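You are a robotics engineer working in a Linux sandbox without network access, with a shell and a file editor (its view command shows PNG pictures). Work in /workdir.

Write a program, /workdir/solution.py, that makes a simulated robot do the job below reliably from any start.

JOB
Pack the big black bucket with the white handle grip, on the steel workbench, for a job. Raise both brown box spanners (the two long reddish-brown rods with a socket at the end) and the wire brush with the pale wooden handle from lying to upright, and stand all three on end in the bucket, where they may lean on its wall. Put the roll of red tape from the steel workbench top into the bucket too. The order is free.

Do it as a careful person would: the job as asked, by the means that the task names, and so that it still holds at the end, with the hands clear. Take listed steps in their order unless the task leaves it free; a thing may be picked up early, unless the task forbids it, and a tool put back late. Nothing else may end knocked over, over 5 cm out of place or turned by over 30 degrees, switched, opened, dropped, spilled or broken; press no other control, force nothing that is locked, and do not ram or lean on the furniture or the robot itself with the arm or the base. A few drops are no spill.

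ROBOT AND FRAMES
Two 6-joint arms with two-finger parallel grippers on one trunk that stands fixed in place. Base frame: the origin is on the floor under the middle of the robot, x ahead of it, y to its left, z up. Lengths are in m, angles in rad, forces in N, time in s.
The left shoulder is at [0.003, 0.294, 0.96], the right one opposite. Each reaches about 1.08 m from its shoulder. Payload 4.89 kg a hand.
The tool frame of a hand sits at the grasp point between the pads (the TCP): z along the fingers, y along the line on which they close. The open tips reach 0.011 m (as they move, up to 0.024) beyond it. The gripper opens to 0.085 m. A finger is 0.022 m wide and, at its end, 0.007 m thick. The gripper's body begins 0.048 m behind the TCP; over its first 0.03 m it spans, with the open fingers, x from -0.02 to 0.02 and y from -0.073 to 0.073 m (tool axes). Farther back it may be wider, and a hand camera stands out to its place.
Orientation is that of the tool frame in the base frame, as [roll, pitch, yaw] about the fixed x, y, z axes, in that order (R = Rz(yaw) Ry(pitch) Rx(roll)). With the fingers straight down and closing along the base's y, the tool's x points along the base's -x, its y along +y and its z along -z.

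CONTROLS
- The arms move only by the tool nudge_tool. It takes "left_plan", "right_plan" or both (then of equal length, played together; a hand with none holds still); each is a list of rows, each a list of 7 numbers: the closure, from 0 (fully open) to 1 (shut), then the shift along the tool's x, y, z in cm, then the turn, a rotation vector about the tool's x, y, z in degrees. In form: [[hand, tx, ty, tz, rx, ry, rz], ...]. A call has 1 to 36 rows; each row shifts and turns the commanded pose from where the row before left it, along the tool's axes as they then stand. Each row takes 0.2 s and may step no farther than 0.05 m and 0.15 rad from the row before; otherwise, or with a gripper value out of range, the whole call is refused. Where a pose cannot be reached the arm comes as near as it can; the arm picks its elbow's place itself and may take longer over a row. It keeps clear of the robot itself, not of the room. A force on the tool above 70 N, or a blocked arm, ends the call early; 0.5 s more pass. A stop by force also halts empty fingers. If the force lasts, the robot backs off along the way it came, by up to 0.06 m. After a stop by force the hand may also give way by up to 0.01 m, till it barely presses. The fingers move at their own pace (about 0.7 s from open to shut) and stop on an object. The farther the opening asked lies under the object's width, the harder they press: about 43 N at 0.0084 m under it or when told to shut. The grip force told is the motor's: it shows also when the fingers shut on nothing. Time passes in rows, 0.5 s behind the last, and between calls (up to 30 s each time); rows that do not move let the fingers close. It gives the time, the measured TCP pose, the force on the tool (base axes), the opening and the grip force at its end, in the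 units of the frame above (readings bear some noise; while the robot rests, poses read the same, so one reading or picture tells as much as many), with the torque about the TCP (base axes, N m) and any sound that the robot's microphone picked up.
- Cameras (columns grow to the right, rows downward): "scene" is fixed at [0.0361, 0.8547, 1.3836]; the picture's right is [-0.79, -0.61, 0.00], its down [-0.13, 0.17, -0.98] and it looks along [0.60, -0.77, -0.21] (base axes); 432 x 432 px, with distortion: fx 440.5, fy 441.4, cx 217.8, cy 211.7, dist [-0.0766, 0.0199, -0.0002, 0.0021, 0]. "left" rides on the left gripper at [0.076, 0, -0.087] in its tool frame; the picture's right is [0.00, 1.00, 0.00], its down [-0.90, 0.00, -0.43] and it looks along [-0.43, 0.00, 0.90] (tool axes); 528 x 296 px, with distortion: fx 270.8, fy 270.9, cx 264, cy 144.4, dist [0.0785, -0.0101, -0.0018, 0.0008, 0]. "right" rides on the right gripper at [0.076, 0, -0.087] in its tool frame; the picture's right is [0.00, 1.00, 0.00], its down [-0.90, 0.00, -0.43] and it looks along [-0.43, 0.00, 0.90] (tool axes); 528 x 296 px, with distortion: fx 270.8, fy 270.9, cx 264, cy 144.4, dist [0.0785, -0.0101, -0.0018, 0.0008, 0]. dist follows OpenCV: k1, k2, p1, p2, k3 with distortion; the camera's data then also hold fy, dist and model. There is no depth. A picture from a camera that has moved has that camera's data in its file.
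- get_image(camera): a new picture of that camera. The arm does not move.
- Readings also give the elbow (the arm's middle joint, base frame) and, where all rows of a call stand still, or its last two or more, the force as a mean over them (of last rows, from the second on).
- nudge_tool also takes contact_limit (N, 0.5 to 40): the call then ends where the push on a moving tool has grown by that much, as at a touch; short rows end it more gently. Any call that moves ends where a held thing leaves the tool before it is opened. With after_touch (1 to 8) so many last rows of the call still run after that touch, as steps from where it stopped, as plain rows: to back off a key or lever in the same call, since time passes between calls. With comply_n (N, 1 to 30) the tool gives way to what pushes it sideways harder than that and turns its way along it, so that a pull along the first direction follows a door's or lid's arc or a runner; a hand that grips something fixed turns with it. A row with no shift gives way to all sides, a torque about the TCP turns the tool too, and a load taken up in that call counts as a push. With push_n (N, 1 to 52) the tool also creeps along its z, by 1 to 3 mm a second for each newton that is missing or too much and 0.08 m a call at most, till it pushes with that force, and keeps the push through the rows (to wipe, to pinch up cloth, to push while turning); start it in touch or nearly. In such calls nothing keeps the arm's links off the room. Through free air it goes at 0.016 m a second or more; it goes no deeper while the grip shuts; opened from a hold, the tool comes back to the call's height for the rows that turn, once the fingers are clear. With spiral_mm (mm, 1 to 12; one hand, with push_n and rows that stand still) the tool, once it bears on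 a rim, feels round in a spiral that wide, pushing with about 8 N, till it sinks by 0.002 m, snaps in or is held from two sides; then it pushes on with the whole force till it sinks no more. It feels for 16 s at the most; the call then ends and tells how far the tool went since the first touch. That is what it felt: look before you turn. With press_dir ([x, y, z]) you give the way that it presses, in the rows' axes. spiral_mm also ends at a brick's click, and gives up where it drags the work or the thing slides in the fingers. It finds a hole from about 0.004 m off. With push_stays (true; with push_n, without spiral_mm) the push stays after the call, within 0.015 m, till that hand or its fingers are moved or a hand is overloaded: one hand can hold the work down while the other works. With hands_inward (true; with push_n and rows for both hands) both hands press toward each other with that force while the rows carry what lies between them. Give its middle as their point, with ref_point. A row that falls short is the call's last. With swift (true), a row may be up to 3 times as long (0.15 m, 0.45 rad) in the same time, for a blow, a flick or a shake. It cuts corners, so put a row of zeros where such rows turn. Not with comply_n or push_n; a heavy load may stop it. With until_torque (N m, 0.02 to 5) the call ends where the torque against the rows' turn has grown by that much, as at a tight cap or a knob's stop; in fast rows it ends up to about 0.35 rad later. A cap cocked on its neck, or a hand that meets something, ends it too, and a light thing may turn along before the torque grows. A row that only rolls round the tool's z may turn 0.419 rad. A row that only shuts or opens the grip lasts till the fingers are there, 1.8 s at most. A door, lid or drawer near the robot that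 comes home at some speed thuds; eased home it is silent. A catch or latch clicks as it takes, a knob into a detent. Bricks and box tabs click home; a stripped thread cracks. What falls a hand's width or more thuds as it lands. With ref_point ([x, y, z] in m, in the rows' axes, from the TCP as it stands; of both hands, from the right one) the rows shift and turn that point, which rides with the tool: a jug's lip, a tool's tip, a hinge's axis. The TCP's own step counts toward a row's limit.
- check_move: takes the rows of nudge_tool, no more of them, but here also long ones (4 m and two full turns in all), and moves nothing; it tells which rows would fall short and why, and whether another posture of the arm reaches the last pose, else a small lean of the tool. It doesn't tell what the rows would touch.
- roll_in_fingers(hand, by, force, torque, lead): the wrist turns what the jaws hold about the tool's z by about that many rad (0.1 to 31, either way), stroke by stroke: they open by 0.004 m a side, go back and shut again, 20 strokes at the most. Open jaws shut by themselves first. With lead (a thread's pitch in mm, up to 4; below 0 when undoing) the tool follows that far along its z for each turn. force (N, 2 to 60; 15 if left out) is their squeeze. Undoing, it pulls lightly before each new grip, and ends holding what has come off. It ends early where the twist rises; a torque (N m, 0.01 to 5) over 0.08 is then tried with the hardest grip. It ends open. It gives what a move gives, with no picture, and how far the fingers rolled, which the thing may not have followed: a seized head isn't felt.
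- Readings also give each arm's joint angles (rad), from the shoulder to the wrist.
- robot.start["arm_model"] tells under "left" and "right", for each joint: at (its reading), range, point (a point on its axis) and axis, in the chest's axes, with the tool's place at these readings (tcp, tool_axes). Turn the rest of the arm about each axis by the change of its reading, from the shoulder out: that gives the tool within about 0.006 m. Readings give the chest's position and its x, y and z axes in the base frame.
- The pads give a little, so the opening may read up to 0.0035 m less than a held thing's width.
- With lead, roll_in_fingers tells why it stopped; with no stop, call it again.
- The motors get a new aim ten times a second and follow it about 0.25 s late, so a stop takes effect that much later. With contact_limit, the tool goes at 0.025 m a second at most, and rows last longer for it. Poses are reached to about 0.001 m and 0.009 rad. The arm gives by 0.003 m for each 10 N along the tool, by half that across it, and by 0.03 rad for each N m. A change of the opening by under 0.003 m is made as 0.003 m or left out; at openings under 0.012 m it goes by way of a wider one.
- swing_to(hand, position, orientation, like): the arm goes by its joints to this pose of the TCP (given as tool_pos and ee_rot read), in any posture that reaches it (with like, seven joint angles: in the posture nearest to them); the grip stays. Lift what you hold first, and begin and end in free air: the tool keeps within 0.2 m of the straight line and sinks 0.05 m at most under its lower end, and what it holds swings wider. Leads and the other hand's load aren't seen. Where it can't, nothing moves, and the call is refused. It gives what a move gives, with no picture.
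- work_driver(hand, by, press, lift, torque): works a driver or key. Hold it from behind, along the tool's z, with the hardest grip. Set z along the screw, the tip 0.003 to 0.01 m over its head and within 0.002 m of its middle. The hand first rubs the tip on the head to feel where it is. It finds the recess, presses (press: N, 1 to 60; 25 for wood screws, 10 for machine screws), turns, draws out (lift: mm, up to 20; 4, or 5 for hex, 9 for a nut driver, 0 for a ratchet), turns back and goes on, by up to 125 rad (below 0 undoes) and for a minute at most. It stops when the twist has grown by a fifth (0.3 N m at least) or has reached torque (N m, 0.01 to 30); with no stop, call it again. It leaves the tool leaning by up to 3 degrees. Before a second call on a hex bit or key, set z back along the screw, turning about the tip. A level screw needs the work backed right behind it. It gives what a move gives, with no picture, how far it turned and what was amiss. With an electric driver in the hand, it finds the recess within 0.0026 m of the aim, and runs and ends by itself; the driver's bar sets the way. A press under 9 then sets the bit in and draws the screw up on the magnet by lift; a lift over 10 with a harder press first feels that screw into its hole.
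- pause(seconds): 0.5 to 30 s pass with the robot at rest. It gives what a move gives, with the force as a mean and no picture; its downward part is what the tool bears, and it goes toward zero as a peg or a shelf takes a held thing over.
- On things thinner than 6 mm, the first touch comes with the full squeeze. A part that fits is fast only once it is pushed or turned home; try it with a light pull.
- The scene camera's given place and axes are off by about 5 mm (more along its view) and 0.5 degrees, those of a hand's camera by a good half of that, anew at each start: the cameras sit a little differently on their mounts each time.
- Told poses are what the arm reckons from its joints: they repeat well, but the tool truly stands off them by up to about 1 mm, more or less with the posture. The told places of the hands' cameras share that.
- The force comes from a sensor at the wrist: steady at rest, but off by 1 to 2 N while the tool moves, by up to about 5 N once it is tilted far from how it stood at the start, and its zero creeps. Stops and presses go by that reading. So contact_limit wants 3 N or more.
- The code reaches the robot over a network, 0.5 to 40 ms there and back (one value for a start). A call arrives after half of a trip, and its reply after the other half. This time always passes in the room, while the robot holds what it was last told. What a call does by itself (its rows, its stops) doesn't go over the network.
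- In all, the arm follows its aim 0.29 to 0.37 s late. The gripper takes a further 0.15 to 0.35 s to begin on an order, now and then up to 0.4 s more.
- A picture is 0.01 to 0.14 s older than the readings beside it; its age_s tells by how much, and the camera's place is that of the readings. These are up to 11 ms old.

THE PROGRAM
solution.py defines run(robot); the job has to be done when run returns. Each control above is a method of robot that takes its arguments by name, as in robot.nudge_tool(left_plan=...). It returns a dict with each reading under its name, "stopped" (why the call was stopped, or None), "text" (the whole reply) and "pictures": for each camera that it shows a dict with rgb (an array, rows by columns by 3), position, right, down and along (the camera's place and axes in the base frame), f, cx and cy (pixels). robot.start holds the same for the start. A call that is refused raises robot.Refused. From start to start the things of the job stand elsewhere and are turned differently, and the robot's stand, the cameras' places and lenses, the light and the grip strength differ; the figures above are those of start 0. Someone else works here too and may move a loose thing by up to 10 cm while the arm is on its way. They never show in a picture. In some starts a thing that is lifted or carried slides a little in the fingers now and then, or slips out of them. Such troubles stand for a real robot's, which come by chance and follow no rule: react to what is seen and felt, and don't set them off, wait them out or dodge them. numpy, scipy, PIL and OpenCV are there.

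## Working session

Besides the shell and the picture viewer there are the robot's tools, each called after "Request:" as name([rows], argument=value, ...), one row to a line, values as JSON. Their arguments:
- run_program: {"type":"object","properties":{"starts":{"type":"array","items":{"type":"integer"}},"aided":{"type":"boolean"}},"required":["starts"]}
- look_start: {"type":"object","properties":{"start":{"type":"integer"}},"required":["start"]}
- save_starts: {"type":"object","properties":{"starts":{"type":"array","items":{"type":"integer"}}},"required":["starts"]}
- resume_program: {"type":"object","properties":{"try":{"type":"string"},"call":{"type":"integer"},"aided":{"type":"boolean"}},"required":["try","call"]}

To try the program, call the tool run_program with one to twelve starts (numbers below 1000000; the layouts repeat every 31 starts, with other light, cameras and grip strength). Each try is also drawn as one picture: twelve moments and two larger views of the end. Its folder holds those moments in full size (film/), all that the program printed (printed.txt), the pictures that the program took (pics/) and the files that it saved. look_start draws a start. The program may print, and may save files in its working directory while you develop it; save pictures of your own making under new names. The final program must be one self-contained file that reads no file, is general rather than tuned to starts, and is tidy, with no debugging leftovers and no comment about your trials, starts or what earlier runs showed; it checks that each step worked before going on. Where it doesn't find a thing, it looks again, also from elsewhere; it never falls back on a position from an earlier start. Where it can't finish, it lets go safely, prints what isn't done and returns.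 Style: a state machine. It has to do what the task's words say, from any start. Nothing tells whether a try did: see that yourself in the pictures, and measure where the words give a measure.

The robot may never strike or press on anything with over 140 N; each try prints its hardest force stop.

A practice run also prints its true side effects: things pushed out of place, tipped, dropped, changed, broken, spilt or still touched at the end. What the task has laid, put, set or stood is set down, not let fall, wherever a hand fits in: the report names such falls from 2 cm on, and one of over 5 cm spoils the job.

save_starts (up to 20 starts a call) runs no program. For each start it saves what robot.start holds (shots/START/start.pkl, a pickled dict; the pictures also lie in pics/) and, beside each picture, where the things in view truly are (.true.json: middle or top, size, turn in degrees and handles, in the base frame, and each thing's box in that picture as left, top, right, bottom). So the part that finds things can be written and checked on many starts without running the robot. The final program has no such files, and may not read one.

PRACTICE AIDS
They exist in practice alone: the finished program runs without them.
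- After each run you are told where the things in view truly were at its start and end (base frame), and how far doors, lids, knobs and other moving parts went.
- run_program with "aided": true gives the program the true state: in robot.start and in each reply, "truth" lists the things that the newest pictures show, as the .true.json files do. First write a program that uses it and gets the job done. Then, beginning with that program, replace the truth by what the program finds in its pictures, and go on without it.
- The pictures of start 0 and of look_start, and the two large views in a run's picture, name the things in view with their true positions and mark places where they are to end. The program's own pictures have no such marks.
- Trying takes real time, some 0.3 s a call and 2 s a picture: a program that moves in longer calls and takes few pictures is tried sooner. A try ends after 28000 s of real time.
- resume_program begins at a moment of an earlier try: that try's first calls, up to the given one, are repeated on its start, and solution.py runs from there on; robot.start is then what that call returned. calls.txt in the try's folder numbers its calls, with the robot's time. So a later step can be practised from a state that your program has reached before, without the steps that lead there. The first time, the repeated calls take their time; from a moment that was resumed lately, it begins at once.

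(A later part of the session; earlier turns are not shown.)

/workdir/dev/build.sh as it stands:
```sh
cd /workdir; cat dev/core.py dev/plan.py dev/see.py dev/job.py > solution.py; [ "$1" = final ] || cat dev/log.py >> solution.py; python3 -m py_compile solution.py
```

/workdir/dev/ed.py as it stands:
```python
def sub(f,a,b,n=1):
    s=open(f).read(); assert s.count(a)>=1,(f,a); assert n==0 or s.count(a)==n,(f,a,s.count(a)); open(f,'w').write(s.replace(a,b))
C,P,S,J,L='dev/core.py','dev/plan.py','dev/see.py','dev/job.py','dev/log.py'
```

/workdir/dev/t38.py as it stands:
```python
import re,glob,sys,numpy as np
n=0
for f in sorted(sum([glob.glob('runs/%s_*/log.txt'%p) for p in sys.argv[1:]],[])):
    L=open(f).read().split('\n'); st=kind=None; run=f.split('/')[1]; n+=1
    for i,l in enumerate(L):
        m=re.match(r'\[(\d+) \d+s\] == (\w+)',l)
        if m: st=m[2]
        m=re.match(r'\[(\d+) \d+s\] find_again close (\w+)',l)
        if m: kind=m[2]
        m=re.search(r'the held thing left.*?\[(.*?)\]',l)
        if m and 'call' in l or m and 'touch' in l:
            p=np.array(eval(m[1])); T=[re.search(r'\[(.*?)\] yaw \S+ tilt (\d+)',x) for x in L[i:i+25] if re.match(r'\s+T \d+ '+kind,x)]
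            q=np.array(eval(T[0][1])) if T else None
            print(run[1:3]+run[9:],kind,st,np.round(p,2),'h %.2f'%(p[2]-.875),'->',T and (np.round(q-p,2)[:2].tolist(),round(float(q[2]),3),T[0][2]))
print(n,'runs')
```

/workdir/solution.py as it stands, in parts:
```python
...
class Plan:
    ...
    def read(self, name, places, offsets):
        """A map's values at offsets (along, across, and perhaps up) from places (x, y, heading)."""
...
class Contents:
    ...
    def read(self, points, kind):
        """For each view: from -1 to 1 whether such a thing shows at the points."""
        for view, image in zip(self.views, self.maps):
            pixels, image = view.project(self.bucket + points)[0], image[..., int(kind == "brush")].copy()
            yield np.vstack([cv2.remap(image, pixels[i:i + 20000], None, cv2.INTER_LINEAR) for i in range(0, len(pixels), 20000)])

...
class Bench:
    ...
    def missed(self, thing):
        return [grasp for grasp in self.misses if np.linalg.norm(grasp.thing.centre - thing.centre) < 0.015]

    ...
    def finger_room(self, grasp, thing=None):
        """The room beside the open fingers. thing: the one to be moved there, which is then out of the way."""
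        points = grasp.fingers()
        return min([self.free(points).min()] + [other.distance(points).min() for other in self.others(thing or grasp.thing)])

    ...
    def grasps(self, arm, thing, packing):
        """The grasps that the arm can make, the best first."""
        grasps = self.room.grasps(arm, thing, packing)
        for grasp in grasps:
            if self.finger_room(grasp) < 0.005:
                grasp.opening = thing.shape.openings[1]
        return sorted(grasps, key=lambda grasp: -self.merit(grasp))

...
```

```bash
cd /workdir && sed -n 150,275p runs/022_start110/log.txt | grep -v -E "look_for|== (survey|choose|approach|recover)" | cut -c1-200
```

```text
[167 460s] find_again close spanner (0.861 -0.410) 90 s0.86 [0. 0.]
   .. touch 168 stopped in row 4 (right hand): the force on the tool changed [0.8608, -0.4102, 0.9138] [0.4, -0.3, 0.0]
Setback: the fingers met something at the spanner at (0.86, -0.41)
[176 472s] plan left brush (0.681 -0.141) 54 s0.85 [ 0.652 -0.182  0.891 54.    40.   ] place -0.05 open 0.05 room 0.058 fingers 0.020 -> None
[180 484s] find_again over brush (0.678 -0.140) 54 s0.78 [-4.  2.]
[180 484s] == grip
[182 491s] find_again close brush (0.678 -0.140) 54 s0.83 [ 1. -1.]
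[184 496s] open_to width 0.0202 at [ 0.648 -0.181  0.891 54.029 39.992]
[184 496s] == carry
      T 186 brush [0.653, -0.109, 1.06] yaw 53.0 tilt 1 [1.04, 1.081]
[186 499s] sit_in_hand -0 fit 0.76 [ 0. -0.  0.]
[186 499s] way_in [  0.712   0.435   1.035 270.    -33.   ] room 0.020
[187 507s] == insert
      T 188 brush [0.697, 0.385, 1.317] yaw 55.0 tilt 93 [1.183, 1.451]
[188 507s] sit_in_hand 6 fit 0.65 [-6. -0.  6.]
[188 507s] way_in [  0.712   0.435   1.035 270.    -33.   ] room 0.020
      T 190 brush [0.712, 0.402, 1.113] yaw -89.0 tilt 86 [0.979, 1.247]
[190 516s] sit_in_hand 6 fit 0.81 [-4. -0.  4.]
   .. touch 191 stopped in row 16 (left hand): the force on the tool changed [0.711, 0.4336, 1.0432] [-0.3, -0.8, 1.5]
[191 522s] == release
[193 526s] == inspect
      T 197 brush [0.711, 0.43, 0.986] yaw -90.0 tilt 87 [0.852, 1.12]
[197 537s] find_bucket [0.7096 0.3626] 0.67
[200 547s] find_bucket [0.7129 0.3607] 0.61
[200 547s] tape [-0.036, -0.012, 0.871] 0.98
[200 547s] rod brush [[-0.006, 0.069, 0.859], [-0.001, 0.077, 1.12]] 0.79
[200 547s] rod spanner [[0.015, -0.032, 0.86], [0.07, -0.121, 1.145]] 0.95
[207 560s] plan right spanner (0.862 -0.413) 89 s0.70 [ 0.862 -0.413  0.879 88.6   20.   ] place 0.0 open 0.044 room 0.143 fingers 0.017 -> spanner (0.755 -0.308) 90 s0.70
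[210 566s] find_again over spanner (0.859 -0.414) 90 s0.80 [-3. -1.]
[210 566s] == grip
[212 572s] find_again close spanner (0.859 -0.414) 91 s0.79 [0. 0.]
   .. touch 213 stopped in row 5 (right hand): the force on the tool changed [0.8592, -0.4137, 0.9077] [-0.6, 1.4, 1.6]
Setback: the fingers met something at the spanner at (0.86, -0.41)
[221 584s] plan right spanner (0.862 -0.413) 89 s0.70 [  0.862  -0.433   0.879 269.     20.   ] place -0.02 open 0.032 room 0.153 fingers 0.008 -> spanner (0.755 -0.308) 90 s0.70
[224 590s] find_again over spanner (0.861 -0.415) 90 s0.81 [-1. -2.]
[224 590s] == grip
[226 597s] find_again close spanner (0.860 -0.415) 90 s0.87 [-1.  0.]
[228 601s] open_to width 0.0184 at [  0.86   -0.435   0.879 269.658  19.996]
[228 601s] == relay
   !! call 229 stopped in row 5 (right hand): the held thing left the tool; [0.8599, -0.4345, 0.9587] [-0.7, 0.0, -0.3]
Setback: stopped in row 5 (right hand): the held thing left the tool; the commanded pose is now the measured one
[238 614s] plan right spanner (0.863 -0.412) 89 s0.73 [  0.863  -0.432   0.879 269.2    20.   ] place -0.02 open 0.032 room 0.152 fingers 0.009 -> spanner (0.755 -0.308) 90 s0.73
[241 619s] find_again over spanner (0.862 -0.416) 90 s0.84 [-1. -3.]
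[241 619s] == grip
[243 626s] find_again close spanner (0.861 -0.416) 90 s0.87 [-1.  0.]
[245 630s] open_to width 0.0184 at [  0.861  -0.436   0.879 270.359  19.595]
[245 630s] == relay
   !! call 246 stopped in row 5 (right hand): the held thing left the tool; [0.8606, -0.435, 0.9755] [0.4, -0.3, -0.1]
Setback: stopped in row 5 (right hand): the held thing left the tool; the commanded pose is now the measured one
[255 643s] plan right spanner (0.862 -0.412) 91 s0.73 [ 0.863 -0.432  0.879 91.2   20.   ] place -0.02 open 0.044 room 0.115 fingers 0.016 -> spanner (0.725 -0.338) 90 s0.73
[258 648s] find_again over spanner (0.860 -0.418) 91 s0.85 [-2. -6.]
[258 648s] == grip
[260 655s] find_again close spanner (0.860 -0.418) 92 s0.85 [0. 0.]
   .. touch 261 stopped in row 5 (right hand): the force on the tool changed [0.8607, -0.4386, 0.9073] [-0.3, 0.9, 1.4]
Setback: the fingers met something at the spanner at (0.86, -0.42)
[269 667s] plan right spanner (0.862 -0.413) 91 s0.69 [  0.862  -0.433   0.879 271.2     5.   ] place -0.02 open 0.044 room 0.145 fingers 0.010 -> spanner (0.755 -0.308) 90 s0.69
[272 673s] find_again over spanner (0.862 -0.410) 92 s0.82 [-0.  3.]
[272 673s] == grip
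[274 679s] find_again close spanner (0.862 -0.410) 92 s0.84 [0. 0.]
   .. touch 275 stopped in row 6 (right hand): the force on the tool changed [0.862, -0.4289, 0.9068] [-0.6, 0.4, 1.7]
Setback: the fingers met something at the spanner at (0.86, -0.41)
[283 692s] plan right spanner (0.862 -0.413) 91 s0.70 [ 0.861 -0.393  0.879 91.    20.   ] place 0.02 open 0.032 room 0.137 fingers 0.008 -> spanner (0.755 -0.308) 90 s0.70
[286 698s] find_again over spanner (0.860 -0.416) 92 s0.85 [-1. -2.]
[286 698s] == grip
[288 704s] find_again close spanner (0.858 -0.416) 91 s0.75 [-2. -0.]
[290 708s] open_to width 0.0184 at [ 0.858 -0.396  0.879 91.017 19.996]
[290 708s] == relay
   !! call 291 stopped in row 5 (right hand): the held thing left the tool; [0.8577, -0.3953, 0.9584] [-0.3, 1.0, -0.4]
Setback: stopped in row 5 (right hand): the held thing left the tool; the commanded pose is now the measured one
[300 721s] plan right spanner (0.861 -0.412) 90 s0.73 [ 0.861 -0.392  0.879 90.4   20.   ] place 0.02 open 0.032 room 0.143 fingers 0.009 -> spanner (0.755 -0.308) 90 s0.73
[303 726s] find_again over spanner (0.859 -0.414) 91 s0.85 [-2. -2.]
[303 726s] == grip
[305 732s] find_again close spanner (0.857 -0.414) 91 s0.75 [-1. -0.]
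[307 737s] open_to width 0.0184 at [ 0.857 -0.395  0.879 90.822 19.882]
[307 737s] == relay
      T 310 spanner [0.755, -0.309, 1.054] yaw -90.0 tilt 178 [1.037, 1.071]
[310 742s] sit_in_hand -0 fit 0.85 [-1.  0.  5.]
   .. touch 312 stopped in row 10 (right hand): the force on the tool change [0.7552, -0.2885, 0.8791] [-0.8, 0.6, -1.6]
```

```bash
cd /workdir && cat dev/show.py | head -40; python3 dev/show.py 022_start110 165 167 226 260 2>&1 | tail -3
```

```text
import sys,pickle,numpy as np,cv2
from PIL import Image
# show.py run n n n ...   (picture call numbers) ; g=gamma
run=sys.argv[1]; S=pickle.load(open(f'runs/{run}/shots.pkl','rb'))
args=sys.argv[2:]; g=[float(a[2:]) for a in args if a.startswith('g=')]; g=g[0] if g else 1
ns=[int(a) for a in args if '=' not in a]
if not ns: print([(s['n'],s['cam'][0],s['state']) for s in S]); sys.exit()
ims=[]
for n in ns:
    s=min(S,key=lambda s:abs(s['n']-n)); im=(255*(np.array(s['pic']['rgb'])/255.)**(1/g)).astype(np.uint8).copy()
    cv2.putText(im,'%d %s %s'%(s['n'],s['cam'],s['state']),(3,14),0,0.45,(0,255,0)); ims.append(im)
w=2 if len(ims)<=4 else 3
while len(ims)%w: ims.append(ims[0]*0)
Image.fromarray(np.vstack([np.hstack(ims[i:i+w]) for i in range(0,len(ims),w)])).save('v/a.png')
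```

View /workdir/v/a.png

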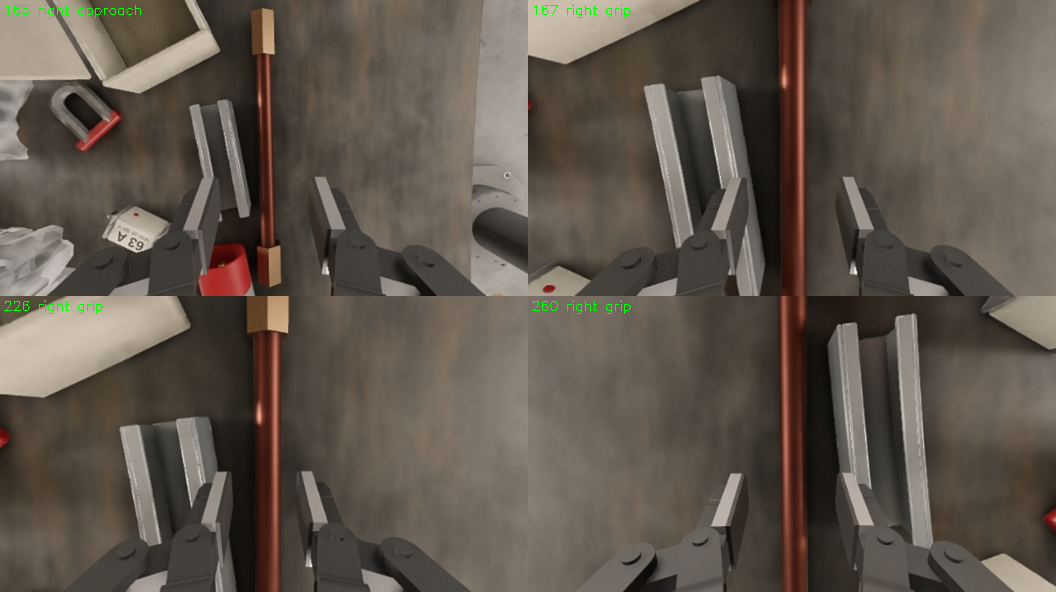

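```bash
cd /workdir && python3 - <<'E'
exec(open('dev/ed.py').read())
sub(J,'''        """The grasps that the arm can make, the best first."""
        grasps = self.room.grasps(arm, thing, packing)
        for grasp in grasps:
            if self.finger_room(grasp) < 0.005:''','''        """The grasps that the arm can make, the best first. After a miss, the other opening is tried."""
        grasps = self.room.grasps(arm, thing, packing)
        for grasp in grasps:
            if self.finger_room(grasp) < 0.005 or len(self.missed(thing)) % 2:''')
E
sh dev/build.sh && python3 -c "import ast;ast.parse(open('solution.py').read())"; python3 dev/t38.py 2>/dev/null | tail -40
```

```text
0 runs
```

Request:
run_program(starts=[124,125,126,127,128,129,130,131,132,133,134,150], aided=true)

```text
start 124: the program ran to its end; ended at 477 s after 187 calls; force stops 0; side effects: none; picture: runs/023_start124/film.png
truly, at the start (base frame, m): box spanner middle [0.853, -0.445, 0.865], turned -89.0 degrees; bucket middle [0.76, 0.36, 0.982], turned -90.0 degrees; box spanner middle [0.86, -0.085, 0.865], turned -90.0 degrees; wire brush middle [0.718, -0.137, 0.87], turned -75.0 degrees; insulating tape middle [0.756, 0.062, 0.859], turned 81.0 degrees; bucket handle middle [0.627, 0.36, 1.088], turned to 93.0 degrees (shut 93.0, open -93.0)
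truly, at the end (base frame, m): box spanner middle [0.805, 0.287, 1.007], turned 120.0 degrees; bucket middle [0.759, 0.36, 0.982], turned -91.0 degrees; box spanner middle [0.76, 0.447, 1.006], turned -89.0 degrees; wire brush middle [0.846, 0.383, 0.984], turned -165.0 degrees; insulating tape middle [0.727, 0.349, 0.863], turned -27.0 degrees; bucket handle middle [0.626, 0.362, 1.088], turned to 93.0 degrees (shut 93.0, open -93.0)
truly, parts that move: bucket handle turns from 93 (shut) to -93 (open) degrees: 93 at the start, 93 to 93 on the way, 93 at the end; bench vice jaw slides from 0 (shut) to 80 (open) mm: 60 at the start, 60 to 60 on the way, 60 at the end; ball valve lever turns from 0 (shut) to 90 (open) degrees: 0 at the start, 0 to 0 on the way, 0 at the end; carton flap turns from -90 (shut) to 172 (open) degrees: 115.6 at the start, 20 to 115.6 on the way, 20 at the end; bench vice screw turns from 0 (shut) to 4800 (open) degrees: 3600 at the start, 3600 to 3600 on the way, 3600 at the end; carton flap turns from -90 (shut) to 172 (open) degrees: 115.6 at the start, 115.6 to 115.6 on the way, 115.6 at the end; carton flap turns from -90 (shut) to 172 (open) degrees: 125.5 at the start, 125.5 to 125.5 on the way, 125.5 at the end; right workbench drawer slides from 0 (shut) to 360 (open) mm: 0 at the start, 0 to 0 on the way, 0 at the end
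packed 4 setbacks 0

start 125: the program ran to its end; ended at 678 s after 269 calls; force stops 0; side effects: none; picture: runs/023_start125/film.png
truly, at the start (base frame, m): box spanner middle [0.81, -0.415, 0.865], turned -90.0 degrees; bucket middle [0.71, 0.36, 0.982], turned -90.0 degrees; box spanner middle [0.807, -0.011, 0.865], turned 91.0 degrees; wire brush middle [0.74, -0.048, 0.87], turned -84.0 degrees; insulating tape middle [0.703, 0.164, 0.859], turned -67.0 degrees; bucket handle middle [0.577, 0.36, 1.088], turned to 93.0 degrees (shut 93.0, open -93.0)
truly, at the end (base frame, m): box spanner middle [0.711, 0.444, 1.006], turned -89.0 degrees; bucket middle [0.71, 0.36, 0.982], turned -90.0 degrees; box spanner middle [0.758, 0.285, 1.007], turned -58.0 degrees; wire brush middle [0.802, 0.382, 0.984], turned -165.0 degrees; insulating tape middle [0.67, 0.343, 0.863], turned -55.0 degrees; bucket handle middle [0.577, 0.361, 1.088], turned to 93.0 degrees (shut 93.0, open -93.0)
truly, parts that move: bucket handle turns from 93 (shut) to -93 (open) degrees: 93 at the start, 93 to 93 on the way, 93 at the end; bench vice jaw slides from 0 (shut) to 80 (open) mm: 60 at the start, 60 to 60 on the way, 60 at the end; carton flap turns from -90 (shut) to 172 (open) degrees: 125.5 at the start, 20 to 125.5 on the way, 20 at the end; ball valve lever turns from 0 (shut) to 90 (open) degrees: 0 at the start, 0 to 0 on the way, 0 at the end; carton flap turns from -90 (shut) to 172 (open) degrees: 115.6 at the start, 115.6 to 115.6 on the way, 115.6 at the end; carton flap turns from -90 (shut) to 172 (open) degrees: 125.5 at the start, 125.5 to 125.5 on the way, 125.5 at the end; bench vice screw turns from 0 (shut) to 4800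 (open) degrees: 3600 at the start, 3600 to 3600 on the way, 3600 at the end
packed 4 setbacks 3

start 126: the program ran to its end; ended at 488 s after 199 calls; force stops 0; side effects: none; picture: runs/023_start126/film.png
truly, at the start (base frame, m): box spanner middle [0.76, -0.415, 0.865], turned -90.0 degrees; bucket middle [0.66, 0.36, 0.982], turned -90.0 degrees; box spanner middle [0.76, -0.085, 0.865], turned -90.0 degrees; wire brush middle [0.667, -0.174, 0.87], turned 83.0 degrees; insulating tape middle [0.625, 0.109, 0.859], turned 56.0 degrees; bucket handle middle [0.527, 0.36, 1.088], turned to 93.0 degrees (shut 93.0, open -93.0)
truly, at the end (base frame, m): box spanner middle [0.661, 0.446, 1.006], turned -89.0 degrees; bucket middle [0.66, 0.361, 0.982], turned -90.0 degrees; box spanner middle [0.702, 0.284, 1.007], turned 120.0 degrees; wire brush middle [0.747, 0.378, 0.983], turned -165.0 degrees; insulating tape middle [0.627, 0.341, 0.863], turned -27.0 degrees; bucket handle middle [0.528, 0.36, 1.088], turned to 93.0 degrees (shut 93.0, open -93.0); bench vice jaw middle [0.614, -0.68, 0.953], slid to 0.06 (shut 0.0, open 0.08)
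truly, parts that move: bucket handle turns from 93 (shut) to -93 (open) degrees: 93 at the start, 93 to 93 on the way, 93 at the end; bench vice jaw slides from 0 (shut) to 80 (open) mm: 60 at the start, 60 to 60 on the way, 60 at the end; ball valve lever turns from 0 (shut) to 90 (open) degrees: 0 at the start, 0 to 0 on the way, 0 at the end; carton flap turns from -90 (shut) to 172 (open) degrees: 20 at the start, 20 to 20 on the way, 20 at the end; bench vice screw turns from 0 (shut) to 4800 (open) degrees: 3600 at the start, 3600 to 3600 on the way, 3600 at the end; carton flap turns from -90 (shut) to 172 (open) degrees: 115.6 at the start, 115.6 to 115.6 on the way, 115.6 at the end; carton flap turns from -90 (shut) to 172 (open) degrees: 125.5 at the start, 125.5 to 125.5 on the way, 125.5 at the end
packed 4 setbacks 1

start 127: the program ran to its end; ended at 518 s after 204 calls; force stops 0; side effects: none; picture: runs/023_start127/film.png
truly, at the start (base frame, m): box spanner middle [0.729, -0.455, 0.865], turned -109.0 degrees; bucket middle [0.71, 0.31, 0.982], turned -90.0 degrees; box spanner middle [0.738, -0.131, 0.865], turned -75.0 degrees; wire brush middle [0.632, -0.132, 0.87], turned -83.0 degrees; insulating tape middle [0.805, 0.093, 0.859], turned 19.0 degrees; bucket handle middle [0.577, 0.31, 1.088], turned to 93.0 degrees (shut 93.0, open -93.0)
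truly, at the end (base frame, m): box spanner middle [0.757, 0.238, 1.007], turned 126.0 degrees; bucket middle [0.71, 0.311, 0.982], turned -90.0 degrees; box spanner middle [0.712, 0.398, 1.007], turned -89.0 degrees; wire brush middle [0.796, 0.333, 0.983], turned -165.0 degrees; insulating tape middle [0.679, 0.297, 0.863], turned -75.0 degrees; bucket handle middle [0.577, 0.31, 1.088], turned to 93.0 degrees (shut 93.0, open -93.0)
truly, parts that move: bucket handle turns from 93 (shut) to -93 (open) degrees: 93 at the start, 93 to 93 on the way, 93 at the end; bench vice jaw slides from 0 (shut) to 80 (open) mm: 60 at the start, 60 to 60 on the way, 60 at the end; ball valve lever turns from 0 (shut) to 90 (open) degrees: 0 at the start, 0 to 0 on the way, 0 at the end; carton flap turns from -90 (shut) to 172 (open) degrees: 115.6 at the start, 20 to 115.6 on the way, 20 at the end; bench vice screw turns from 0 (shut) to 4800 (open) degrees: 3600 at the start, 3600 to 3600 on the way, 3600 at the end; carton flap turns from -90 (shut) to 172 (open) degrees: 115.6 at the start, 115.6 to 115.6 on the way, 115.6 at the end; carton flap turns from -90 (shut) to 172 (open) degrees: 125.5 at the start, 125.5 to 125.5 on the way, 125.5 at the end
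packed 4 setbacks 1

start 128: the program ran to its end; ended at 596 s after 237 calls; force stops 0; side effects: none; picture: runs/023_start128/film.png
truly, at the start (base frame, m): box spanner middle [0.713, -0.443, 0.865], turned -118.0 degrees; bucket middle [0.66, 0.41, 0.982], turned -90.0 degrees; box spanner middle [0.76, -0.035, 0.865], turned -90.0 degrees; wire brush middle [0.602, -0.002, 0.87], turned -101.0 degrees; insulating tape middle [0.691, 0.129, 0.859], turned 79.0 degrees; bucket handle middle [0.527, 0.41, 1.088], turned to 93.0 degrees (shut 93.0, open -93.0)
truly, at the end (base frame, m): box spanner middle [0.707, 0.335, 1.007], turned 123.0 degrees; bucket middle [0.66, 0.41, 0.982], turned -90.0 degrees; box spanner middle [0.664, 0.497, 1.007], turned 88.0 degrees; wire brush middle [0.725, 0.424, 0.986], turned -165.0 degrees; insulating tape middle [0.638, 0.387, 0.863], turned -18.0 degrees; bucket handle middle [0.527, 0.41, 1.088], turned to 93.0 degrees (shut 93.0, open -93.0); bench vice jaw middle [0.614, -0.63, 0.953], slid to 0.06 (shut 0.0, open 0.08); bench vice screw middle [0.474, -0.63, 0.874], turned to 3600.0 degrees (shut 0.0, open 4800.0)
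truly, parts that move: bucket handle turns from 93 (shut) to -93 (open) degrees: 93 at the start, 93 to 93 on the way, 93 at the end; bench vice jaw slides from 0 (shut) to 80 (open) mm: 60 at the start, 60 to 60 on the way, 60 at the end; bench vice screw turns from 0 (shut) to 4800 (open) degrees: 3600 at the start, 3600 to 3600 on the way, 3600 at the end; ball valve lever turns from 0 (shut) to 90 (open) degrees: 0 at the start, 0 to 0 on the way, 0 at the end; left workbench drawer slides from 0 (shut) to 360 (open) mm: 0 at the start, 0 to 0 on the way, 0 at the end; right workbench drawer slides from 0 (shut) to 360 (open) mm: 0 at the start, 0 to 0 on the way, 0 at the end; carton flap turns from -90 (shut) to 172 (open) degrees: 115.6 at the start, 20 to 115.6 on the way, 115.6 at the end; carton flap turns from -90 (shut) to 172 (open) degrees: 115.6 at the start, 115.6 to 115.6 on the way, 115.6 at the end
packed 4 setbacks 2

start 129: the program ran to its end; ended at 483 s after 187 calls; force stops 0; side effects: none; picture: runs/023_start129/film.png
truly, at the start (base frame, m): box spanner middle [0.81, -0.415, 0.865], turned -90.0 degrees; bucket middle [0.71, 0.36, 0.982], turned -90.0 degrees; box spanner middle [0.829, -0.001, 0.865], turned -88.0 degrees; wire brush middle [0.726, -0.076, 0.87], turned 82.0 degrees; insulating tape middle [0.639, 0.151, 0.859], turned -50.0 degrees; bucket handle middle [0.577, 0.36, 1.088], turned to 93.0 degrees (shut 93.0, open -93.0)
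truly, at the end (base frame, m): box spanner middle [0.754, 0.286, 1.007], turned 121.0 degrees; bucket middle [0.71, 0.361, 0.982], turned -90.0 degrees; box spanner middle [0.711, 0.446, 1.006], turned -90.0 degrees; wire brush middle [0.795, 0.382, 0.983], turned -165.0 degrees; insulating tape middle [0.674, 0.347, 0.863], turned -73.0 degrees; bucket handle middle [0.577, 0.361, 1.088], turned to 93.0 degrees (shut 93.0, open -93.0)
truly, parts that move: bucket handle turns from 93 (shut) to -93 (open) degrees: 93 at the start, 93 to 93 on the way, 93 at the end; bench vice jaw slides from 0 (shut) to 80 (open) mm: 60 at the start, 60 to 60 on the way, 60 at the end; ball valve lever turns from 0 (shut) to 90 (open) degrees: 0 at the start, 0 to 0 on the way, 0 at the end; left workbench drawer slides from 0 (shut) to 360 (open) mm: 0 at the start, 0 to 0 on the way, 0 at the end; carton flap turns from -90 (shut) to 172 (open) degrees: 115.6 at the start, 20 to 115.6 on the way, 20 at the end; bench vice screw turns from 0 (shut) to 4800 (open) degrees: 3600 at the start, 3600 to 3600 on the way, 3600 at the end; carton flap turns from -90 (shut) to 172 (open) degrees: 115.6 at the start, 115.6 to 115.6 on the way, 115.6 at the end; carton flap turns from -90 (shut) to 172 (open) degrees: 125.5 at the start, 125.5 to 125.5 on the way, 125.5 at the end
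packed 4 setbacks 0

start 130: the program ran to its end; ended at 765 s after 305 calls; force stops 0; side effects: none; picture: runs/023_start130/film.png
truly, at the start (base frame, m): box spanner middle [0.747, -0.442, 0.865], turned -95.0 degrees; bucket middle [0.71, 0.36, 0.982], turned -90.0 degrees; box spanner middle [0.81, -0.085, 0.865], turned -90.0 degrees; wire brush middle [0.715, -0.083, 0.87], turned -85.0 degrees; insulating tape middle [0.768, 0.122, 0.859], turned 171.0 degrees; bucket handle middle [0.577, 0.36, 1.088], turned to 93.0 degrees (shut 93.0, open -93.0)
truly, at the end (base frame, m): box spanner middle [0.758, 0.287, 1.007], turned 124.0 degrees; bucket middle [0.71, 0.36, 0.982], turned -90.0 degrees; box spanner middle [0.71, 0.448, 1.007], turned -89.0 degrees; wire brush middle [0.774, 0.376, 0.986], turned -165.0 degrees; insulating tape middle [0.677, 0.345, 0.863], turned 135.0 degrees; bucket handle middle [0.577, 0.361, 1.088], turned to 93.0 degrees (shut 93.0, open -93.0)
truly, parts that move: bucket handle turns from 93 (shut) to -93 (open) degrees: 93 at the start, 93 to 93 on the way, 93 at the end; bench vice jaw slides from 0 (shut) to 80 (open) mm: 60 at the start, 60 to 60 on the way, 60 at the end; ball valve lever turns from 0 (shut) to 90 (open) degrees: 0 at the start, 0 to 0 on the way, 0 at the end; right workbench drawer slides from 0 (shut) to 360 (open) mm: 0 at the start, 0 to 0 on the way, 0 at the end; carton flap turns from -90 (shut) to 172 (open) degrees: 115.6 at the start, 20 to 115.6 on the way, 20 at the end; bench vice screw turns from 0 (shut) to 4800 (open) degrees: 3600 at the start, 3600 to 3600 on the way, 3600 at the end; carton flap turns from -90 (shut) to 172 (open) degrees: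 115.6 at the start, 115.6 to 115.6 on the way, 115.6 at the end; carton flap turns from -90 (shut) to 172 (open) degrees: 125.5 at the start, 125.5 to 125.5 on the way, 125.5 at the end
packed 4 setbacks 5

start 131: the program ran to its end; ended at 503 s after 200 calls; force stops 0; side effects: none; picture: runs/023_start131/film.png
truly, at the start (base frame, m): box spanner middle [0.76, -0.415, 0.865], turned -90.0 degrees; bucket middle [0.66, 0.36, 0.982], turned -90.0 degrees; box spanner middle [0.76, -0.085, 0.865], turned -90.0 degrees; wire brush middle [0.615, -0.164, 0.87], turned 79.0 degrees; insulating tape middle [0.609, 0.105, 0.859], turned 170.0 degrees; bucket handle middle [0.527, 0.36, 1.088], turned to 93.0 degrees (shut 93.0, open -93.0)
truly, at the end (base frame, m): box spanner middle [0.703, 0.29, 1.007], turned 125.0 degrees; bucket middle [0.658, 0.362, 0.982], turned -90.0 degrees; box spanner middle [0.658, 0.45, 1.007], turned 90.0 degrees; wire brush middle [0.742, 0.385, 0.983], turned -165.0 degrees; insulating tape middle [0.618, 0.349, 0.863], turned 153.0 degrees; bucket handle middle [0.525, 0.362, 1.088], turned to 93.0 degrees (shut 93.0, open -93.0); bench vice jaw middle [0.614, -0.68, 0.953], slid to 0.06 (shut 0.0, open 0.08)
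truly, parts that move: bucket handle turns from 93 (shut) to -93 (open) degrees: 93 at the start, 93 to 93 on the way, 93 at the end; bench vice jaw slides from 0 (shut) to 80 (open) mm: 60 at the start, 60 to 60 on the way, 60 at the end; ball valve lever turns from 0 (shut) to 90 (open) degrees: 0 at the start, 0 to 0 on the way, 0 at the end; carton flap turns from -90 (shut) to 172 (open) degrees: 115.6 at the start, 20 to 115.6 on the way, 115.6 at the end; bench vice screw turns from 0 (shut) to 4800 (open) degrees: 3600 at the start, 3600 to 3600 on the way, 3600 at the end; carton flap turns from -90 (shut) to 172 (open) degrees: 115.6 at the start, 115.6 to 115.6 on the way, 115.6 at the end; carton flap turns from -90 (shut) to 172 (open) degrees: 125.5 at the start, 125.5 to 125.5 on the way, 125.5 at the end
packed 4 setbacks 1

start 132: the program ran to its end; ended at 509 s after 201 calls; force stops 0; side effects: none; picture: runs/023_start132/film.png
truly, at the start (base frame, m): box spanner middle [0.814, -0.474, 0.865], turned -106.0 degrees; bucket middle [0.76, 0.31, 0.982], turned -90.0 degrees; box spanner middle [0.86, -0.135, 0.865], turned -90.0 degrees; wire brush middle [0.71, -0.189, 0.87], turned 97.0 degrees; insulating tape middle [0.718, 0.035, 0.859], turned 90.0 degrees; bucket handle middle [0.627, 0.31, 1.088], turned to 93.0 degrees (shut 93.0, open -93.0)
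truly, at the end (base frame, m): box spanner middle [0.799, 0.233, 1.007], turned 121.0 degrees; bucket middle [0.759, 0.309, 0.982], turned -91.0 degrees; box spanner middle [0.759, 0.394, 1.006], turned -92.0 degrees; wire brush middle [0.844, 0.329, 0.983], turned -165.0 degrees; insulating tape middle [0.719, 0.296, 0.863], turned 29.0 degrees; bucket handle middle [0.626, 0.311, 1.088], turned to 93.0 degrees (shut 93.0, open -93.0)
truly, parts that move: bucket handle turns from 93 (shut) to -93 (open) degrees: 93 at the start, 93 to 93 on the way, 93 at the end; bench vice jaw slides from 0 (shut) to 80 (open) mm: 60 at the start, 60 to 60 on the way, 60 at the end; ball valve lever turns from 0 (shut) to 90 (open) degrees: 0 at the start, 0 to 0 on the way, 0 at the end; carton flap turns from -90 (shut) to 172 (open) degrees: 115.6 at the start, 20 to 115.6 on the way, 20 at the end; bench vice screw turns from 0 (shut) to 4800 (open) degrees: 3600 at the start, 3600 to 3600 on the way, 3600 at the end; carton flap turns from -90 (shut) to 172 (open) degrees: 115.6 at the start, 115.6 to 115.6 on the way, 115.6 at the end; carton flap turns from -90 (shut) to 172 (open) degrees: 125.5 at the start, 125.5 to 125.5 on the way, 125.5 at the end
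packed 4 setbacks 1

start 133: the program ran to its end; ended at 475 s after 188 calls; force stops 0; side effects: none; picture: runs/023_start133/film.png
truly, at the start (base frame, m): box spanner middle [0.674, -0.379, 0.865], turned -119.0 degrees; bucket middle [0.66, 0.41, 0.982], turned -90.0 degrees; box spanner middle [0.755, -0.029, 0.865], turned -90.0 degrees; wire brush middle [0.599, 0.001, 0.87], turned 86.0 degrees; insulating tape middle [0.763, 0.192, 0.859], turned 63.0 degrees; bucket handle middle [0.527, 0.41, 1.088], turned to 93.0 degrees (shut 93.0, open -93.0)
truly, at the end (base frame, m): box spanner middle [0.706, 0.336, 1.007], turned 124.0 degrees; bucket middle [0.66, 0.41, 0.982], turned -90.0 degrees; box spanner middle [0.661, 0.499, 1.007], turned 95.0 degrees; wire brush middle [0.753, 0.431, 0.984], turned -165.0 degrees; insulating tape middle [0.635, 0.391, 0.863], turned 54.0 degrees; bucket handle middle [0.527, 0.41, 1.088], turned to 93.0 degrees (shut 93.0, open -93.0); bench vice jaw middle [0.614, -0.63, 0.953], slid to 0.06 (shut 0.0, open 0.08); bench vice screw middle [0.474, -0.63, 0.874], turned to 3600.0 degrees (shut 0.0, open 4800.0)
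truly, parts that move: bucket handle turns from 93 (shut) to -93 (open) degrees: 93 at the start, 93 to 93 on the way, 93 at the end; bench vice jaw slides from 0 (shut) to 80 (open) mm: 60 at the start, 60 to 60 on the way, 60 at the end; bench vice screw turns from 0 (shut) to 4800 (open) degrees: 3600 at the start, 3600 to 3600 on the way, 3600 at the end; ball valve lever turns from 0 (shut) to 90 (open) degrees: 0 at the start, 0 to 0 on the way, 0 at the end; carton flap turns from -90 (shut) to 172 (open) degrees: 125.5 at the start, 125.5 to 125.5 on the way, 125.5 at the end; carton flap turns from -90 (shut) to 172 (open) degrees: 115.6 at the start, 115.6 to 115.6 on the way, 115.6 at the end; carton flap turns from -90 (shut) to 172 (open) degrees: 125.5 at the start, 125.5 to 125.5 on the way, 125.5 at the end
packed 4 setbacks 1

start 134: the program ran to its end; ended at 637 s after 252 calls; force stops 0; side effects: none; picture: runs/023_start134/film.png
truly, at the start (base frame, m): box spanner middle [0.726, -0.417, 0.865], turned -122.0 degrees; bucket middle [0.71, 0.41, 0.982], turned -90.0 degrees; box spanner middle [0.81, -0.035, 0.865], turned -90.0 degrees; wire brush middle [0.69, -0.034, 0.87], turned -102.0 degrees; insulating tape middle [0.676, 0.221, 0.859], turned 74.0 degrees; bucket handle middle [0.577, 0.41, 1.088], turned to 93.0 degrees (shut 93.0, open -93.0)
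truly, at the end (base frame, m): box spanner middle [0.75, 0.334, 1.007], turned 121.0 degrees; bucket middle [0.709, 0.41, 0.982], turned -91.0 degrees; box spanner middle [0.71, 0.496, 1.006], turned -95.0 degrees; wire brush middle [0.783, 0.428, 0.981], turned -155.0 degrees; insulating tape middle [0.673, 0.39, 0.863], turned 47.0 degrees; bucket handle middle [0.577, 0.411, 1.088], turned to 93.0 degrees (shut 93.0, open -93.0)
truly, parts that move: bucket handle turns from 93 (shut) to -93 (open) degrees: 93 at the start, 93 to 93 on the way, 93 at the end; bench vice jaw slides from 0 (shut) to 80 (open) mm: 60 at the start, 60 to 60 on the way, 60 at the end; ball valve lever turns from 0 (shut) to 90 (open) degrees: 0 at the start, 0 to 0 on the way, 0 at the end; carton flap turns from -90 (shut) to 172 (open) degrees: 115.6 at the start, 20 to 115.6 on the way, 115.6 at the end; bench vice screw turns from 0 (shut) to 4800 (open) degrees: 3600 at the start, 3600 to 3600 on the way, 3600 at the end; carton flap turns from -90 (shut) to 172 (open) degrees: 115.6 at the start, 115.6 to 115.6 on the way, 115.6 at the end; carton flap turns from -90 (shut) to 172 (open) degrees: 125.5 at the start, 125.5 to 125.5 on the way, 125.5 at the end
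packed 4 setbacks 3

start 150: the program ran to its end; ended at 470 s after 187 calls; force stops 0; side effects: none; picture: runs/023_start150/film.png
truly, at the start (base frame, m): box spanner middle [0.76, -0.365, 0.865], turned -90.0 degrees; bucket middle [0.66, 0.41, 0.982], turned -90.0 degrees; box spanner middle [0.76, -0.035, 0.865], turned -90.0 degrees; wire brush middle [0.642, -0.095, 0.87], turned 112.0 degrees; insulating tape middle [0.621, 0.201, 0.859], turned 133.0 degrees; bucket handle middle [0.527, 0.41, 1.088], turned to 93.0 degrees (shut 93.0, open -93.0)
truly, at the end (base frame, m): box spanner middle [0.702, 0.337, 1.006], turned 120.0 degrees; bucket middle [0.659, 0.411, 0.982], turned -90.0 degrees; box spanner middle [0.657, 0.499, 1.007], turned 90.0 degrees; wire brush middle [0.743, 0.436, 0.983], turned -165.0 degrees; insulating tape middle [0.625, 0.397, 0.863], turned 46.0 degrees; bucket handle middle [0.526, 0.411, 1.088], turned to 93.0 degrees (shut 93.0, open -93.0); bench vice jaw middle [0.614, -0.63, 0.953], slid to 0.06 (shut 0.0, open 0.08); bench vice screw middle [0.474, -0.63, 0.874], turned to 3600.0 degrees (shut 0.0, open 4800.0)
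truly, parts that move: bucket handle turns from 93 (shut) to -93 (open) degrees: 93 at the start, 93 to 93 on the way, 93 at the end; bench vice jaw slides from 0 (shut) to 80 (open) mm: 60 at the start, 60 to 60 on the way, 60 at the end; bench vice screw turns from 0 (shut) to 4800 (open) degrees: 3600 at the start, 3600 to 3600 on the way, 3600 at the end; ball valve lever turns from 0 (shut) to 90 (open) degrees: 0 at the start, 0 to 0 on the way, 0 at the end; carton flap turns from -90 (shut) to 172 (open) degrees: 115.6 at the start, 20 to 115.6 on the way, 115.6 at the end; carton flap turns from -90 (shut) to 172 (open) degrees: 115.6 at the start, 115.6 to 115.6 on the way, 115.6 at the end; carton flap turns from -90 (shut) to 172 (open) degrees: 125.5 at the start, 125.5 to 125.5 on the way, 125.5 at the end
packed 4 setbacks 0
```

```bash
cd /workdir; grep -H "Setback" runs/023_*/log.txt | sed 's#runs/023_##; s#/log.txt##' | cut -c1-130; grep -h -i -E "fell|fall|drop" runs/023_*/printed.txt | head
```

```text
start125:Setback: stopped in row 5 (left hand): the held thing left the tool; the commanded pose is now the measured one
start125:Setback: stopped in row 6 (left hand): the held thing left the tool; the commanded pose is now the measured one
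start125:Setback: the brush is not in the fingers
start126:Setback: the tape at (0.63, 0.11) is no longer there
start127:Setback: stopped in row 5 (right hand): the held thing left the tool; the commanded pose is now the measured one
start128:Setback: stopped in row 9 (left hand): the held thing left the tool; the commanded pose is now the measured one
start128:Setback: stopped in row 6 (left hand): the held thing left the tool; the commanded pose is now the measured one
start130:Setback: stopped in row 4 (right hand): the held thing left the tool; the commanded pose is now the measured one
start130:Setback: stopped in row 8 (left hand): the held thing left the tool; the commanded pose is now the measured one
start130:Setback: stopped in row 5 (left hand): the held thing left the tool; the commanded pose is now the measured one
start130:Setback: stopped in row 5 (left hand): the held thing left the tool; the commanded pose is now the measured one
start130:Setback: stopped in row 5 (left hand): the held thing left the tool; the commanded pose is now the measured one
start131:Setback: the tape at (0.61, 0.11) is no longer there
start132:Setback: the brush at (0.71, -0.19) is no longer there
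start133:Setback: stopped in row 4 (right hand): the held thing left the tool; the commanded pose is now the measured one
start134:Setback: stopped in row 4 (right hand): the held thing left the tool; the commanded pose is now the measured one
start134:Setback: stopped in row 6 (left hand): the held thing left the tool; the commanded pose is now the measured one
start134:Setback: stopped in row 7 (left hand): the held thing left the tool; the commanded pose is now the measured one
```

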